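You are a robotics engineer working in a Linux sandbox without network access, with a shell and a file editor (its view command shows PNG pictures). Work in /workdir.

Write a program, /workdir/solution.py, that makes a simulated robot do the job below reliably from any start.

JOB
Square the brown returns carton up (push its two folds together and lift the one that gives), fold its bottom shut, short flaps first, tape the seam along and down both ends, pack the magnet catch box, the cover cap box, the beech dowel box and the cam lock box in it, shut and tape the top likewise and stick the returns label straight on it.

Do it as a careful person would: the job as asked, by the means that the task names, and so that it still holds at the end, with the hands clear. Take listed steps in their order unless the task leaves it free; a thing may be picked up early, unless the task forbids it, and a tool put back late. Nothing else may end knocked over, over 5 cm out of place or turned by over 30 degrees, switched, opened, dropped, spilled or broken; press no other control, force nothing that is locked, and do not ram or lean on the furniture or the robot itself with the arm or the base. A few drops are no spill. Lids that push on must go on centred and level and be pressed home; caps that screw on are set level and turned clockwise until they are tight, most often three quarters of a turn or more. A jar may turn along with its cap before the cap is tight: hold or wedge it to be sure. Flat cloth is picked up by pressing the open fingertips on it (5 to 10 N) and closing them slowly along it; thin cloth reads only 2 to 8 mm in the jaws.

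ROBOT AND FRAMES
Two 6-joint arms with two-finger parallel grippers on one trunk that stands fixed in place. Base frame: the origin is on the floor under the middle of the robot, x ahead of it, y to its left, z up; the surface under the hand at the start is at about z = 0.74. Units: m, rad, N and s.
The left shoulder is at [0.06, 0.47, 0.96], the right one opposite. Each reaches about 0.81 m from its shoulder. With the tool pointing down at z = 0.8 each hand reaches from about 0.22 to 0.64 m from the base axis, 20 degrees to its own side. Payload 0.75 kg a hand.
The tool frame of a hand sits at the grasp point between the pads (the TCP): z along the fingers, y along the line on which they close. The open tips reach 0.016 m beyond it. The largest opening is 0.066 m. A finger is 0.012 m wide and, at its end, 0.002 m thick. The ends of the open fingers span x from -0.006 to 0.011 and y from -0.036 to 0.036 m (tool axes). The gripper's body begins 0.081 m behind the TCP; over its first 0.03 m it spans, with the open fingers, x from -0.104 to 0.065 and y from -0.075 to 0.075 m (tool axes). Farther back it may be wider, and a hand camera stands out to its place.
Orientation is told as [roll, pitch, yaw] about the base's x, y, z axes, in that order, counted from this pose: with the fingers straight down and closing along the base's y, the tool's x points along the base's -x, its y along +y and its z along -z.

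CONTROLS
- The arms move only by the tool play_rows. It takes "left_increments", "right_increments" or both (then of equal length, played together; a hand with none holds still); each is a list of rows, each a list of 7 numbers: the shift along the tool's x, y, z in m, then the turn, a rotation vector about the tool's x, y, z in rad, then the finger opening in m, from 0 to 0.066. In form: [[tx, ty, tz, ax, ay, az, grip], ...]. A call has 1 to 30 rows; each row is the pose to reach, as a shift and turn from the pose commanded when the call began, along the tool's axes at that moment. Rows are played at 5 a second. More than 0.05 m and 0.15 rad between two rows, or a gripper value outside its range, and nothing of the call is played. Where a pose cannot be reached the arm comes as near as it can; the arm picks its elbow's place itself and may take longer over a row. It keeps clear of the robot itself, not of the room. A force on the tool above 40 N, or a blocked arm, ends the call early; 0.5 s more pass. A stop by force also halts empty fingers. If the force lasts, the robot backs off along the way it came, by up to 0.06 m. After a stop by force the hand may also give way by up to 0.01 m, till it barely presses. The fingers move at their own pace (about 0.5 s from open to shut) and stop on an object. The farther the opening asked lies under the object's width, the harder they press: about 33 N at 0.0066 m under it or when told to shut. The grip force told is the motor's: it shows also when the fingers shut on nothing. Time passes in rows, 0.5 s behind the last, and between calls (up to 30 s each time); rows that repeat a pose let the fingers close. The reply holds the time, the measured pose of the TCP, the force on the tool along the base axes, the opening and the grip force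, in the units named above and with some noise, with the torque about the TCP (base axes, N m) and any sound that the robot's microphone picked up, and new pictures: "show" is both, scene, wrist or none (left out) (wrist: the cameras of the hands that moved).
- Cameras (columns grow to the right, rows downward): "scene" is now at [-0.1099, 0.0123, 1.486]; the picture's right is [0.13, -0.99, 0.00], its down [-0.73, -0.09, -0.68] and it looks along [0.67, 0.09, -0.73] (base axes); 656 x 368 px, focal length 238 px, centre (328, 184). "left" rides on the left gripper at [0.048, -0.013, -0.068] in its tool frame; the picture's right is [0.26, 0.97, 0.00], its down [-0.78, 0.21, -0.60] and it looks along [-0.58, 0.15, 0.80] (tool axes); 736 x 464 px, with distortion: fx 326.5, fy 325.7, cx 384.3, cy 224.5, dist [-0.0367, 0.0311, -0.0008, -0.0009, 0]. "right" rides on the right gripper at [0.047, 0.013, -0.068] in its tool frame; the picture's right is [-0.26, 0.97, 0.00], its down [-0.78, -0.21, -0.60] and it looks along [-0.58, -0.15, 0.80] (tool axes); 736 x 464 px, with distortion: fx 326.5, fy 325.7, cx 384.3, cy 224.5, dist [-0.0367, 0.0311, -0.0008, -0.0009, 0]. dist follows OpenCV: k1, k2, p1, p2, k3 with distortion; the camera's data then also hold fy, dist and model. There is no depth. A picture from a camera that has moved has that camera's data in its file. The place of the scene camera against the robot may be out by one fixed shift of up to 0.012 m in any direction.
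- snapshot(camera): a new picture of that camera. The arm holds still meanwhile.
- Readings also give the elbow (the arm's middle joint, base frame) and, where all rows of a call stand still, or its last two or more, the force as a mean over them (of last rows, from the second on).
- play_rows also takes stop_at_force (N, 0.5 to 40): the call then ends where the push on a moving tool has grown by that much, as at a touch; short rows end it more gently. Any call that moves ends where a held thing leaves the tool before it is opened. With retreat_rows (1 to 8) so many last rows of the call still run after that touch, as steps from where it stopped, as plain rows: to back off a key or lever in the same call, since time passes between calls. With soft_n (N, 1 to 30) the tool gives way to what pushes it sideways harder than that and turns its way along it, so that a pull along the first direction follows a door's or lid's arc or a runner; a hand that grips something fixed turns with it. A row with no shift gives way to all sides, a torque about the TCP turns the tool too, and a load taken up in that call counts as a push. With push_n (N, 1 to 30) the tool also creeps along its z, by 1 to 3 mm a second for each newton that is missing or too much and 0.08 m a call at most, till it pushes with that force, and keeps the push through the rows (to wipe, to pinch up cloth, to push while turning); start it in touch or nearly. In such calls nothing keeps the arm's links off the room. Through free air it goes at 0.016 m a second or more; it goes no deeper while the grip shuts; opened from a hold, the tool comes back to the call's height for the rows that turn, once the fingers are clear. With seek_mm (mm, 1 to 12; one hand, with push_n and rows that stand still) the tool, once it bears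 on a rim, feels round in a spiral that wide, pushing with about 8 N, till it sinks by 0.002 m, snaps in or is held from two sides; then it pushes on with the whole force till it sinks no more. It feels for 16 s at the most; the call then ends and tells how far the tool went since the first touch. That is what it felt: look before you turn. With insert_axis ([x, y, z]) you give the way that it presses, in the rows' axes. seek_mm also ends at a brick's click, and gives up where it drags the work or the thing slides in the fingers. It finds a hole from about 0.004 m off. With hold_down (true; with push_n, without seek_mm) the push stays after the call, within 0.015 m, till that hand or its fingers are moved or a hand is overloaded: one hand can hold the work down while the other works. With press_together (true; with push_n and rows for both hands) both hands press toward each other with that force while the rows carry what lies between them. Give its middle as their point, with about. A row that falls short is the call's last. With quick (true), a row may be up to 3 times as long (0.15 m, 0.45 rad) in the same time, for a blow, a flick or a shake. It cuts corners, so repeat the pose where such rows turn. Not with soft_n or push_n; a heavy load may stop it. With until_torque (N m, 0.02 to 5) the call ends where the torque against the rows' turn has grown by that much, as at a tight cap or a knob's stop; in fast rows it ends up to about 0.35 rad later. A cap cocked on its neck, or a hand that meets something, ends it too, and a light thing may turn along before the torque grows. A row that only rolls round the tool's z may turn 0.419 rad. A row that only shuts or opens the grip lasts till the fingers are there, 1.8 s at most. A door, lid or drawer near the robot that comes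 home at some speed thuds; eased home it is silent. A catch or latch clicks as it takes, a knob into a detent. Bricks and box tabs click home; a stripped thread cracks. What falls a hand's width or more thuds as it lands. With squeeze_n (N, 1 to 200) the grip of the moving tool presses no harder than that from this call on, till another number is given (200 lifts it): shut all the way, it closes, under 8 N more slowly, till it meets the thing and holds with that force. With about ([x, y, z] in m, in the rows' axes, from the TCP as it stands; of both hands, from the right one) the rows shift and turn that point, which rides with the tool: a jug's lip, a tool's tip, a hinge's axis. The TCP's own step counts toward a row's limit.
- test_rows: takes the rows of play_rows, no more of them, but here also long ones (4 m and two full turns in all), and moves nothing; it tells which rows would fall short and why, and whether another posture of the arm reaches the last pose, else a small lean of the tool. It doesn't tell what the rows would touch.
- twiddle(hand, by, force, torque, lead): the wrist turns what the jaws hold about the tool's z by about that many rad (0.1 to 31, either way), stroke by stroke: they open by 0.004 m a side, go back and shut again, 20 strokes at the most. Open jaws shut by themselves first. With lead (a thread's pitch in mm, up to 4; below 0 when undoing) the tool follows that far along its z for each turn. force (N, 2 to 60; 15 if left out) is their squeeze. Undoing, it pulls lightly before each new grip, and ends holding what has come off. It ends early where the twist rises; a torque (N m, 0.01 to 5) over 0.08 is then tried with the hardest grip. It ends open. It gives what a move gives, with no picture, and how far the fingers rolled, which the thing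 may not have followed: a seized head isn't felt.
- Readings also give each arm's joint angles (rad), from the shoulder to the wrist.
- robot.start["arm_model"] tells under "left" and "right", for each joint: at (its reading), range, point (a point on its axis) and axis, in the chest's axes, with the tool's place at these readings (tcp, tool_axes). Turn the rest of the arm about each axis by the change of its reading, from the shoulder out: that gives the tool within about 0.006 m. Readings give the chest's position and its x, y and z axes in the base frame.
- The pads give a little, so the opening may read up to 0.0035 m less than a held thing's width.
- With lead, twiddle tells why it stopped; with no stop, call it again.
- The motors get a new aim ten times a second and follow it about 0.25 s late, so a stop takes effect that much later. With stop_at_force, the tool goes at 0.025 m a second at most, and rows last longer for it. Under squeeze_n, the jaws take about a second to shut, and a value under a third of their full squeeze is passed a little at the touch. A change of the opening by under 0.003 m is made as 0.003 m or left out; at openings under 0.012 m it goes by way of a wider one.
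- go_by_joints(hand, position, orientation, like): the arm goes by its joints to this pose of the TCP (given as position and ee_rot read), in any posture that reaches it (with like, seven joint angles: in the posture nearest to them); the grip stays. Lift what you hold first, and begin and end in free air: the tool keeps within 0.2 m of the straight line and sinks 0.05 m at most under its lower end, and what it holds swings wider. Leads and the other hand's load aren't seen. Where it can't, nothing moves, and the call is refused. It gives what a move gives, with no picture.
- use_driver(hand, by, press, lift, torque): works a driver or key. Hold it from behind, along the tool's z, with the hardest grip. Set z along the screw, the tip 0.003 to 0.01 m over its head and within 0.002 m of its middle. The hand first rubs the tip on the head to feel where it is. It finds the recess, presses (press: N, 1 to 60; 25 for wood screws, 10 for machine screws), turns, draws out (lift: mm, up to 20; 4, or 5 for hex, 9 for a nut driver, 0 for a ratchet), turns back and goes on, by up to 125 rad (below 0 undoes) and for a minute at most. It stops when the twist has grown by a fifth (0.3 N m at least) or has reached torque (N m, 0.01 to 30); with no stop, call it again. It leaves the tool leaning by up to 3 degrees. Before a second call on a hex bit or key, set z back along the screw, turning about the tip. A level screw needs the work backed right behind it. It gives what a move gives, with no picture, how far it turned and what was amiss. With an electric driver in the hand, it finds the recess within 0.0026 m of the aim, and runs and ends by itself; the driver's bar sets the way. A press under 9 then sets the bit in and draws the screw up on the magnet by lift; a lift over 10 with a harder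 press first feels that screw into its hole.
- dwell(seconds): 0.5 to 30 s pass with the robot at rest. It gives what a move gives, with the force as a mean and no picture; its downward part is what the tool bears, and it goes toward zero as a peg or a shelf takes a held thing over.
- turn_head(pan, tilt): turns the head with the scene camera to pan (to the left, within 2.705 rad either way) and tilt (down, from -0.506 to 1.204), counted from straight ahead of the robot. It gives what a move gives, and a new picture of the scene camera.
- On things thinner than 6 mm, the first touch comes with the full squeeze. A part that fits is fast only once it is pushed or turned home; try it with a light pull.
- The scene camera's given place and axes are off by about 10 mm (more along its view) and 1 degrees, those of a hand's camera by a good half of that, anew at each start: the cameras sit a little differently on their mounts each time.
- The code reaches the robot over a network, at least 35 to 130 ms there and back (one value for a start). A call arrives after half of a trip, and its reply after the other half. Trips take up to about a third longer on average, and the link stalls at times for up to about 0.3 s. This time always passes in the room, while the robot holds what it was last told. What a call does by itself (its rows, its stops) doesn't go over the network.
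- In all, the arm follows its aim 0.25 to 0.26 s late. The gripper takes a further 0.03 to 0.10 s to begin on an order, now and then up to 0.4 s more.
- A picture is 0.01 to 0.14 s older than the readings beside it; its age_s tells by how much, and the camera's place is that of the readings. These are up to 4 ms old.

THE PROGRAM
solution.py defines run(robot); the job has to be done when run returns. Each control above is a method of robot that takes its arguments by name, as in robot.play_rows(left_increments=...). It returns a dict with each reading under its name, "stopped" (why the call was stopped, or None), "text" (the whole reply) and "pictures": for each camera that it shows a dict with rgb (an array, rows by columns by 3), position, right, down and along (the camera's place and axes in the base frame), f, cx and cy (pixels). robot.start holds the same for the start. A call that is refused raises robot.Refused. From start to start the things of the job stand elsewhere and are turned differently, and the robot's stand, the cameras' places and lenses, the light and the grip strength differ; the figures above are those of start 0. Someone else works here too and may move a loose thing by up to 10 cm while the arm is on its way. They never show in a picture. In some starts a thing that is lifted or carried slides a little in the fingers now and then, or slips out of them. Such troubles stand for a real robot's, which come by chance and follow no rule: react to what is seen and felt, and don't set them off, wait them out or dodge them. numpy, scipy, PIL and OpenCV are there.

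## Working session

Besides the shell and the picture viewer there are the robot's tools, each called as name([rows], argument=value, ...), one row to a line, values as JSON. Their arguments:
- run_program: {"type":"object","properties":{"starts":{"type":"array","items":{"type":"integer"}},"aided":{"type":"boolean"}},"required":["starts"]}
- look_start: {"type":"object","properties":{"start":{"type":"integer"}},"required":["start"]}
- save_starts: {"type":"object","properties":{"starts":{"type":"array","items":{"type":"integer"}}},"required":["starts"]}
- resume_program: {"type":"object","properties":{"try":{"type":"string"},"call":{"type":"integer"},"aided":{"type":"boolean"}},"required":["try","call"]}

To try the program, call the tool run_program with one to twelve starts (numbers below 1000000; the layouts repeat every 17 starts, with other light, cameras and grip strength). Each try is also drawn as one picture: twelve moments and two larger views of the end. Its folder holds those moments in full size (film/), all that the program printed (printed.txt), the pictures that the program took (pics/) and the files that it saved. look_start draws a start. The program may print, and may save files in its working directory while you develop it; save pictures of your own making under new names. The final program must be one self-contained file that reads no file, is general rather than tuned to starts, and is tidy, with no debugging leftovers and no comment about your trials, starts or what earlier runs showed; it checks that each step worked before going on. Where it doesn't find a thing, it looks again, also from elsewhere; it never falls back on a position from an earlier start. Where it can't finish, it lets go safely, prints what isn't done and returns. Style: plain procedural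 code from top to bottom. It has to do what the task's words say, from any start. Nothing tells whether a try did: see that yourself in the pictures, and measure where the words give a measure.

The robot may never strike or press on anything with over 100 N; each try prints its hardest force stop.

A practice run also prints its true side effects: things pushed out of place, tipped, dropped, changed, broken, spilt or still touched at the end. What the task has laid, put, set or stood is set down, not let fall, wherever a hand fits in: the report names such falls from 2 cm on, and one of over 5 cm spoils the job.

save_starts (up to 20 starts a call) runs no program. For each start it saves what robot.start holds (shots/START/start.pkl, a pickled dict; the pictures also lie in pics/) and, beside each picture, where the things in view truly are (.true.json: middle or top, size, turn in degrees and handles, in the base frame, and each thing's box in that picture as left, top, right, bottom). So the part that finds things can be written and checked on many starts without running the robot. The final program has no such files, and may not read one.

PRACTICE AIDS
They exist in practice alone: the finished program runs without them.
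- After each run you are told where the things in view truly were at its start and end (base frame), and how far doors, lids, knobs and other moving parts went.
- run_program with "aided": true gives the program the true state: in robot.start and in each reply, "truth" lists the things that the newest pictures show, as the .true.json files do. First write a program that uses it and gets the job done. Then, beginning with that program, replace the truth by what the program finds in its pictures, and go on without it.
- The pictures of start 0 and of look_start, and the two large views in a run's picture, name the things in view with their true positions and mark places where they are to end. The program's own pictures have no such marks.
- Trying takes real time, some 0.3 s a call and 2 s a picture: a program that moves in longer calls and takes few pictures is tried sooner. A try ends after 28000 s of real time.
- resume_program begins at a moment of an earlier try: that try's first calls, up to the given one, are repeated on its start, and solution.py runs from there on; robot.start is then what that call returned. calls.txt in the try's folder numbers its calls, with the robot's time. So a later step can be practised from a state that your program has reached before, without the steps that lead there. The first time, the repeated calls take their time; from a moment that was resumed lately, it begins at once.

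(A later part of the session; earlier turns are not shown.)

```bash
cd /workdir && wc -l src/*.py && ls dev
```

```text
   403 src/a_core.py
   267 src/b_see.py
   200 src/c_room.py
   178 src/d_find.py
   124 src/dev_tools.py
   379 src/e_fold.py
   100 src/f_flaps.py
   281 src/g_tape.py
   259 src/h_pack.py
   126 src/i_label.py
   215 src/j_job.py
  2532 total
b1.py
build.py
camerr.py
carton_see.py
ctl.py
dry.py
dry_0.txt
dry_1.txt
dry_10.txt
dry_11.txt
dry_12.txt
dry_13.txt
dry_14.txt
dry_15.txt
dry_16.txt
dry_2.txt
dry_3.txt
dry_4.txt
dry_5.txt
dry_6.txt
dry_7.txt
dry_8.txt
dry_9.txt
dry_all.txt
e1.py
e2.py
e3.py
e4.py
e5.py
e6.py
err2.py
err3.py
errmodel.py
fake.py
fitlag.py
g1.py
geo.py
kin.py
kp.py
l1.py
lay.png
lay.py
layout.py
lg
lib.py
lib0.py
m0.png
m1.png
m2.png
mont.py
o1.txt
o2.txt
pnp.py
pnp_0.pkl
pnp_3.pkl
r1.py
r2.py
reach.py
sm
t1.py
t10.py
t11.py
t12.py
t13.py
t14.py
t15.py
t16.py
t17.py
t18.py
t19.py
t2.py
t20.py
t21.py
t22.py
t23.py
t24.py
t25.py
t3.py
t4.py
t5.py
t6.py
t7.py
t8.py
t9.py
t_cal.py
u1.py
u2.py
u3.py
u4.py
u5.py
u6.py
u7.py
u8.py
u9.py
v.png
v2.png
w1.py
w2.py
w3.py
w4.py
w5.py
w6.py
w7.py
w8.py
x1.py
x2.py
x3.py
x4.py
x5.py
x6.py
x7.py
x8.py
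y1.py
y2.py
y3.py
y4.py
y5.py
y6.py
y7.py
z1.py
z2.py
z3.py
z4.py
z5.py
z6.py
z7.py
```

```bash
cd /workdir && cat src/a_core.py
```

```text
"""Squares up, packs, tapes and labels the returns carton with two arms.

Poses are 4 x 4 matrices in the base frame; lengths are in metres and angles in degrees, joint angles in radians.
"""
import math
from contextlib import suppress
from types import SimpleNamespace

import cv2
import numpy as np
from scipy.ndimage import map_coordinates
from scipy.optimize import linear_sum_assignment
from scipy.spatial.transform import Rotation

X, Y, Z = np.eye(3)
TABLE = 0.74


class Trouble(Exception):
    """A step could not be done."""


class Lost(Trouble):
    """A thing is not where it was last seen, or has left the fingers."""


# ---------------------------------------------------------------- geometry

def vec(*values):
    return np.array(values, float)


def unit(v):
    return np.asarray(v, float) / np.linalg.norm(v)


def pose(position, axes=np.eye(3)):
    T = np.eye(4)
    T[:3, :3], T[:3, 3] = axes, position
    return T


def shift(x=0.0, y=0.0, z=0.0):
    return pose((x, y, z))


def spin(axis, degrees):
    return pose((0, 0, 0), cv2.Rodrigues(unit(axis) * math.radians(degrees))[0])


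def nudge(twist):
    """The pose of a shift and a rotation vector, given as six numbers."""
    return pose(twist[:3], cv2.Rodrigues(np.array(twist[3:6], float))[0])


def twist_of(T):
    return np.r_[T[:3, 3], Rotation.from_matrix(T[:3, :3]).as_rotvec()]


def inverse(T):
    return pose(-T[:3, :3].T @ T[:3, 3], T[:3, :3].T)


def put(T, points):
    return np.asarray(points, float) @ T[:3, :3].T + T[:3, 3]


def blend(A, B, part):
    return A @ nudge(twist_of(inverse(A) @ B) * part)


def on_table(x, y, yaw):
    return shift(x, y, TABLE) @ spin(Z, yaw)


def yaw_of(T):
    return math.degrees(math.atan2(T[1, 0], T[0, 0]))


def wrap(degrees, period=360.0):
    return (degrees + period / 2) % period - period / 2


def solve(misfit, sizes, tolerance, rounds=1, guess=0.0):
    """The unknowns, of about these sizes, that make the misfits least, and the weights of that finding.

    Misfits well over the tolerance count little.
    """
    x = np.zeros(len(sizes)) + np.divide(guess, sizes)
    for _ in range(rounds):
        here = misfit(x * sizes)
        slope = np.column_stack([(misfit((x + step) * sizes) - here) / 1e-3 for step in 1e-3 * np.eye(len(x))])
        change = np.zeros(len(x))
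        for ease in (4, 2, 1, 1, 1, 1):
            trust = 1 / (1 + ((here + slope @ change) / (ease * tolerance)) ** 2)
            weights = slope.T @ (slope * trust[:, None]) + np.eye(len(x))
            change = -np.linalg.solve(weights, slope.T @ (trust * here) + x)
        x += change
    return x * sizes, weights / np.outer(sizes, sizes)


# ---------------------------------------------------------------- the arms

UPPER_ARM = vec(0.0595, 0.0, 0.3)
FOREARM, HAND, TIP = 0.3, 0.2, 0.016
OPEN = 0.066
JOINT_LOW = vec(-3.054, -1.815, 0.035, -3.054, -1.832, -3.054)
JOINT_HIGH = vec(3.054, 1.221, 3.106, 3.054, 2.199, 3.054)
STIFFNESS = vec(155.0, 115.0, 220.0, 85.0, 85.0, 11.5)
DOWN = spin(Y, 180)
NO_LOAD = (0.0, np.zeros(3))

# Under a greater torque than this the shoulder does not rise from rest.
MOST_BURDEN = 10.9


def new_arm(name, side):
    return SimpleNamespace(name=name, side=side, shoulder=vec(0.06, 0.47 * side, 0.96), error=np.zeros(15),
                           grip=OPEN, push=np.zeros(3), load=NO_LOAD, drag=np.zeros(6), trim=np.zeros(6),
                           held=np.zeros((0, 3)), point=np.zeros(3))


LEFT, RIGHT = new_arm("left", 1), new_arm("right", -1)
ARMS = (LEFT, RIGHT)
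JOB = SimpleNamespace(robot=None, blocks={}, heard="", gun=None, label=None, boxes={}, packed=[], board_home=None)


def chain(arm, q):
    """A point on each joint's axis, the axes, and the tool's pose as the motors would read it at joint angles q."""
    R, p = np.eye(3), arm.shoulder
    points, axes = [], []
    for joint, link in enumerate((0 * Z, UPPER_ARM, FOREARM * Z, 0 * Z, 0 * Z, HAND * Z)):
        axis = Y if joint in (1, 2, 4) else -arm.side * Z
        points.append(p)
        axes.append(R @ axis)
        R = R @ cv2.Rodrigues(axis * q[joint])[0]
        p = p + R @ link
    return np.array(points), np.array(axes), pose(p, R)


def tool_at(arm, q, error=None):
    """Where the tool truly is at readings q. The error holds six joint offsets, a shoulder shift and a camera twist."""
    error = arm.error if error is None else error
    return pose(error[6:9]) @ chain(arm, q + error[:6])[2]


def postures(arm, T):
    """The readings, for both ways of bending the wrist, at which the tool truly has pose T."""
    wrist = T[:3, 3] - HAND * T[:3, 2] - arm.shoulder - arm.error[6:9]
    upper, crook = np.linalg.norm(UPPER_ARM), math.atan2(UPPER_ARM[0], UPPER_ARM[2])
    cosine = (wrist @ wrist - upper ** 2 - FOREARM ** 2) / (2 * upper * FOREARM)
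    if abs(cosine) > 1:
        return []
    waist, bend = math.atan2(wrist[1], wrist[0]), math.acos(cosine)
    lean = (math.atan2(math.hypot(wrist[0], wrist[1]), wrist[2])
            - math.atan2(FOREARM * math.sin(bend), upper + FOREARM * math.cos(bend)))
    M = (cv2.Rodrigues(Z * waist)[0] @ cv2.Rodrigues(Y * (lean + bend))[0]).T @ T[:3, :3]
    found = []
    for way in (1, -1):
        roll, twirl = math.atan2(way * M[1, 2], way * M[0, 2]), math.atan2(way * M[2, 1], -way * M[2, 0])
        pitch = way * math.acos(np.clip(M[2, 2], -1, 1))
        found.append(vec(-arm.side * waist, lean - crook, bend + crook, -arm.side * roll, pitch, -arm.side * twirl)
                     - arm.error[:6])
    return found


def leeway(q):
    """How far the joints are from their limits and the elbow from being stretched."""
    return min(np.min(q - JOINT_LOW), np.min(JOINT_HIGH - q), np.min(q[..., 2]) - 0.35)


def posture_near(arm, T, near):
    found = postures(arm, T)
    return min(found, key=lambda q: np.abs(q - near).sum()) if found else None


def best_posture(arm, poses):
    """The leeway and the first posture of the best way to pass through the poses without flipping the wrist."""
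    best = (-math.inf, None)
    for first in postures(arm, poses[0]):
        q, room = first, leeway(first)
        for T in poses[1:]:
            following = posture_near(arm, T, q)
            if following is None or np.abs(following - q).max() > 2.0:
                room = -math.inf
                break
            q, room = following, min(room, leeway(following))
        if min(room, 0.3) > min(best[0], 0.3):
            best = (room, first)
    return best


def burden(arm, q, load=NO_LOAD):
    """The torque on the shoulder from the weight of the arm and of a load, which is a mass and its place in the hand."""
    (shoulder, _, elbow, wrist, *_), axes, T = chain(arm, q)
    masses = ((0.8, 0.2 * shoulder + 0.8 * elbow), (0.8, 0.4 * elbow + 0.6 * wrist), (0.75, wrist + 0.07 * T[:3, 2]),
              (0.1, put(T, (-0.08, 0, -0.125))), (load[0], put(T, load[1])))
    return 9.8 * np.cross(axes[1], Z) @ sum(mass * (point - shoulder) for mass, point in masses)


def lag(arm, q):
    """By how much the command has to lead readings q against gravity, joint friction and the wanted push."""
    (points, axes, T), weight = chain(arm, q), burden(arm, q)

    def torque(force, point):
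        return np.sum(axes * np.cross(point - points, force), axis=1)

    sag = vec(0, -0.0035 - 0.00275 * weight, -0.0055, 0, 0, 0)
    effort = torque(arm.push, put(T, arm.point)) + torque(9.8 * arm.load[0] * Z, put(T, arm.load[1]))
    friction = vec(0.003, 0.0075 + 0.0017 * abs(weight + effort[1]), 0.0085, 0.004, 0.0045, 0.004)
    return sag + 0.9 * friction * arm.drag + effort / STIFFNESS + arm.trim


def take(reply):
    """Notes the readings of a reply."""
    for arm in ARMS:
        arm.q = np.delete(np.array(reply[arm.name + "_joint angles"], float), 2)
        arm.pose = tool_at(arm, arm.q)
        arm.force = np.array(reply[arm.name + "_force"], float)
        arm.torque = np.array(reply[arm.name + "_torque"], float)  #D
        arm.width = reply[arm.name + "_gripper_width"]
    return reply


def relax(arm):
    """Takes the tool's pose for its goal."""
    arm.trim, arm.drag, arm.push = np.zeros(6), np.zeros(6), np.zeros(3)
    arm.aim, arm.goal = arm.q, arm.pose


def rest_where_it_is(arm):
    """After a stop the robot commands the pose that the arm has."""
    relax(arm)
    arm.sent = chain(arm, arm.q + lag(arm, arm.q))[2]


def commands_for(arm, poses, push):
    """The commanded poses that bring the tool through the poses, while its push changes evenly to the given one."""
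    commands, first_push = [], arm.push
    for count, T in enumerate(poses, 1):
        q = posture_near(arm, T, arm.aim)
        if q is None or leeway(q) < 0 or np.abs(q - arm.aim).max() > 1.0:
            raise Trouble(f"the {arm.name} arm cannot reach {T[:3, 3].round(3)}")
        arm.drag = np.clip(arm.drag + (q - arm.aim) / 0.0015, -1, 1)
        arm.trim = arm.trim * np.exp(-np.abs(q - arm.aim).max() / 0.3)
        arm.push = first_push + (push - first_push) * count / len(poses)
        arm.aim, arm.goal = q, T
        commands.append(chain(arm, q + lag(arm, q))[2])
    return commands


def send(arms, tracks, **options):
    """Plays one list of commanded poses for each arm, with rows put in where a step is too long."""
    rows, last = [], [arm.sent for arm in arms]
    for row in zip(*tracks):
        steps = [twist_of(inverse(A) @ B) for A, B in zip(last, row)]
        parts = max(int(max(np.linalg.norm(s[:3]) / 0.048, np.linalg.norm(s[3:]) / 0.145)) + 1 for s in steps)
        rows += [[blend(A, B, k / parts) for A, B in zip(last, row)] for k in range(1, parts + 1)]
        last = row
    for first in range(0, len(rows), 30):
        batch = rows[first:first + 30]
        increments = {arm.name + "_increments": [[*map(float, twist_of(inverse(arm.sent) @ row[k])), float(arm.grip)]
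                                                 for row in batch] for k, arm in enumerate(arms)}
        reply = take(JOB.robot.play_rows(**increments, **options))
        for arm, T in zip(arms, batch[-1]):
            arm.sent = T
        JOB.heard += reply["text"].partition("heard:")[2].partition("\n")[0]
        trace(arms, reply)  #D
        if reply["stopped"] or "out of reach" in reply["text"]:
            for arm in arms:
                rest_where_it_is(arm)
            raise (Lost if "left the tool" in reply["text"] else Trouble)(reply["stopped"] or "a pose is out of reach")


def glide(*legs, speed=0.12, **options):
    """Moves the arms together. Each leg is (arm, poses) or (arm, poses, push), with equally many poses."""
    arms = [leg[0] for leg in legs]
    tracks, last = [[] for _ in legs], [arm.goal for arm in arms]
    for row in zip(*(leg[1] for leg in legs)):
        steps = [twist_of(inverse(A) @ B) for A, B in zip(last, row)]
        length = max(max(np.linalg.norm(s[:3]), 0.2 * np.linalg.norm(s[3:])) for s in steps)
        parts = max(1, math.ceil(length / (0.2 * speed) - 0.01))
        for track, A, B in zip(tracks, last, row):
            track += [blend(A, B, k / parts) for k in range(1, parts + 1)]
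        last = row
    pushes = [leg[2] if len(leg) > 2 else leg[0].push for leg in legs]
    send(arms, [commands_for(*each) for each in zip(arms, tracks, pushes)], **options)


def move(arm, *poses, speed=0.12, push=None, **options):
    glide((arm, poses, arm.push if push is None else push), speed=speed, **options)


def set_grip(arm, opening, **options):
    arm.grip = opening
    send([arm], [[arm.sent]], **options)


def miss(arm):
    """From the tool's goal to where it is."""
    return arm.pose[:3, 3] - arm.goal[:3, 3]


def settle(*arms, within=0.002):
    """Trims the commands of arms in free air until their tools are at their goals."""
    for _ in range(3):
        off = [arm for arm in arms if np.linalg.norm(miss(arm)) > within or np.abs(arm.aim - arm.q).max() > 0.012]
        if not off:
            return
        for arm in off:
            wanting = arm.aim - arm.q
            arm.drag = np.where(np.abs(wanting) > 0.0012, np.sign(wanting), arm.drag)
            arm.trim = arm.trim + np.where(np.abs(wanting) > 0.0012, 0.6 * wanting, 0)
        glide(*((arm, [arm.goal]) for arm in off))


def give_way(arm, way):
    """Moves the tool's goal, along a way, to where the tool is."""
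    arm.goal = pose(unit(way) * (miss(arm) @ unit(way))) @ arm.goal


def feel(*legs):
    """Moves each arm, given with a step, on by such steps until something holds it back. That is then its goal.

    Friction alone may keep an arm two steps behind, but does not make the force grow.
    """
    free, least = legs, {arm.name: math.inf for arm, _ in legs}
    for _ in range(16):
        glide(*((arm, [pose(step) @ arm.goal]) for arm, step in free))
        still_free = []
        for arm, step in free:
            behind, force = -miss(arm) @ step / (step @ step), -arm.force @ unit(step)
            least[arm.name] = min(least[arm.name], force)
            if behind < 1.2 or (behind < 3.2 and force < least[arm.name] + 4.5):
                still_free.append((arm, step))
        free = still_free
        if not free:
            for arm, step in legs:
                give_way(arm, step)
            return
    raise Trouble("the fingers feel nothing where they should")


def joint_path(stops, step):
    """Postures by way of the stops. The two roll joints stand still while the wrist is nearly straight."""
    way = [stops[0]]
    for start, goal in zip(stops, stops[1:]):
        first, last = (np.r_[q[:4], math.copysign(max(abs(q[4]), 0.3), q[4]), q[5]] for q in (start, goal))
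        way.append(first)
        if first[4] * last[4] < 0:
            crossing = [first + (last - first) * (first[4] - bend) / (first[4] - last[4])
                        for bend in np.sign(first[4]) * vec(0.3, -0.3)]
            way += [np.where(np.isin(range(6), (3, 5)), np.mean(crossing, axis=0), q) for q in crossing]
        way += [last, goal]
    return np.concatenate([np.linspace(A, B, 2 + int(np.abs(B - A).max() / step))[1:] for A, B in zip(way, way[1:])])


def follow(arm, stops):
    """Goes by way of postures, which may flip the wrist. Waits at each so as not to cut the corner, and ends slowly."""
    arm.trim, arm.push, commands = np.zeros(6), np.zeros(3), []
    for stop in stops:
        commands += commands[-1:]
        path = joint_path([arm.aim, stop], 0.015)
        tools, last = [chain(arm, q)[2] for q in path], chain(arm, arm.aim)[2]
        for k, q in enumerate(path):
            following = min(k + 1, len(path) - 1)
            step = twist_of(inverse(last) @ tools[following])
            pace = max(np.linalg.norm(step[:3]) / 0.045, np.linalg.norm(step[3:]) / 0.135, np.abs(path[following] - arm.aim).max() / 0.18)
            if following == k or pace > min(1 - 2 * arm.load[0], 0.35 + 2 * np.abs(stops[-1] - q).max()):
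                arm.drag = np.clip(arm.drag + (q - arm.aim) / 0.0015, -1, 1)
                arm.aim, last = q, tools[k]
                commands.append(chain(arm, q + lag(arm, q))[2])
    arm.goal = tool_at(arm, arm.aim)
    send([arm], [commands])
    if np.abs(arm.q - arm.aim).max() > 0.25:
        log("    WRONG BRANCH", arm.q.round(2), arm.aim.round(2))  #D
        go_by_joints(arm, arm.aim)
    log("    ARRIVE %.1f" % (1000 * np.linalg.norm(miss(arm)))) if np.linalg.norm(miss(arm)) > 0.008 else None  #D
    if np.linalg.norm(miss(arm)) > 0.02:
        raise Trouble(f"something holds the {arm.name} arm back")


def go_by_joints(arm, q):
    """Lets the robot find its own way to a posture, after which the commanded pose is known exactly."""
    command = chain(arm, q + lag(arm, q))[2]
    angles = Rotation.from_matrix(command[:3, :3] @ DOWN[:3, :3].T).as_euler("xyz")
    try:
        reply = take(JOB.robot.go_by_joints(hand=arm.name, position=command[:3, 3].tolist(), orientation=angles.tolist(),
                                            like=np.insert(q, 2, 0.0).tolist()))
    except JOB.robot.Refused:
        reply = {"stopped": "refused"}
    arm.aim, arm.goal, arm.sent = q, tool_at(arm, q), command
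    if reply["stopped"]:
        rest_where_it_is(arm)
        raise Trouble(f"the {arm.name} arm did not get to {command[:3, 3].round(3)}")


def fingers(tips, heading, lean, roll=0.0):
    """The pose with the fingertips at a place, leaning from straight down toward a heading.

    With no roll the fingers are side by side and the small camera is under them.
    """
    return pose(tips) @ spin(Z, heading) @ spin(Y, -lean) @ DOWN @ spin(Z, roll) @ shift(z=-TIP)
```

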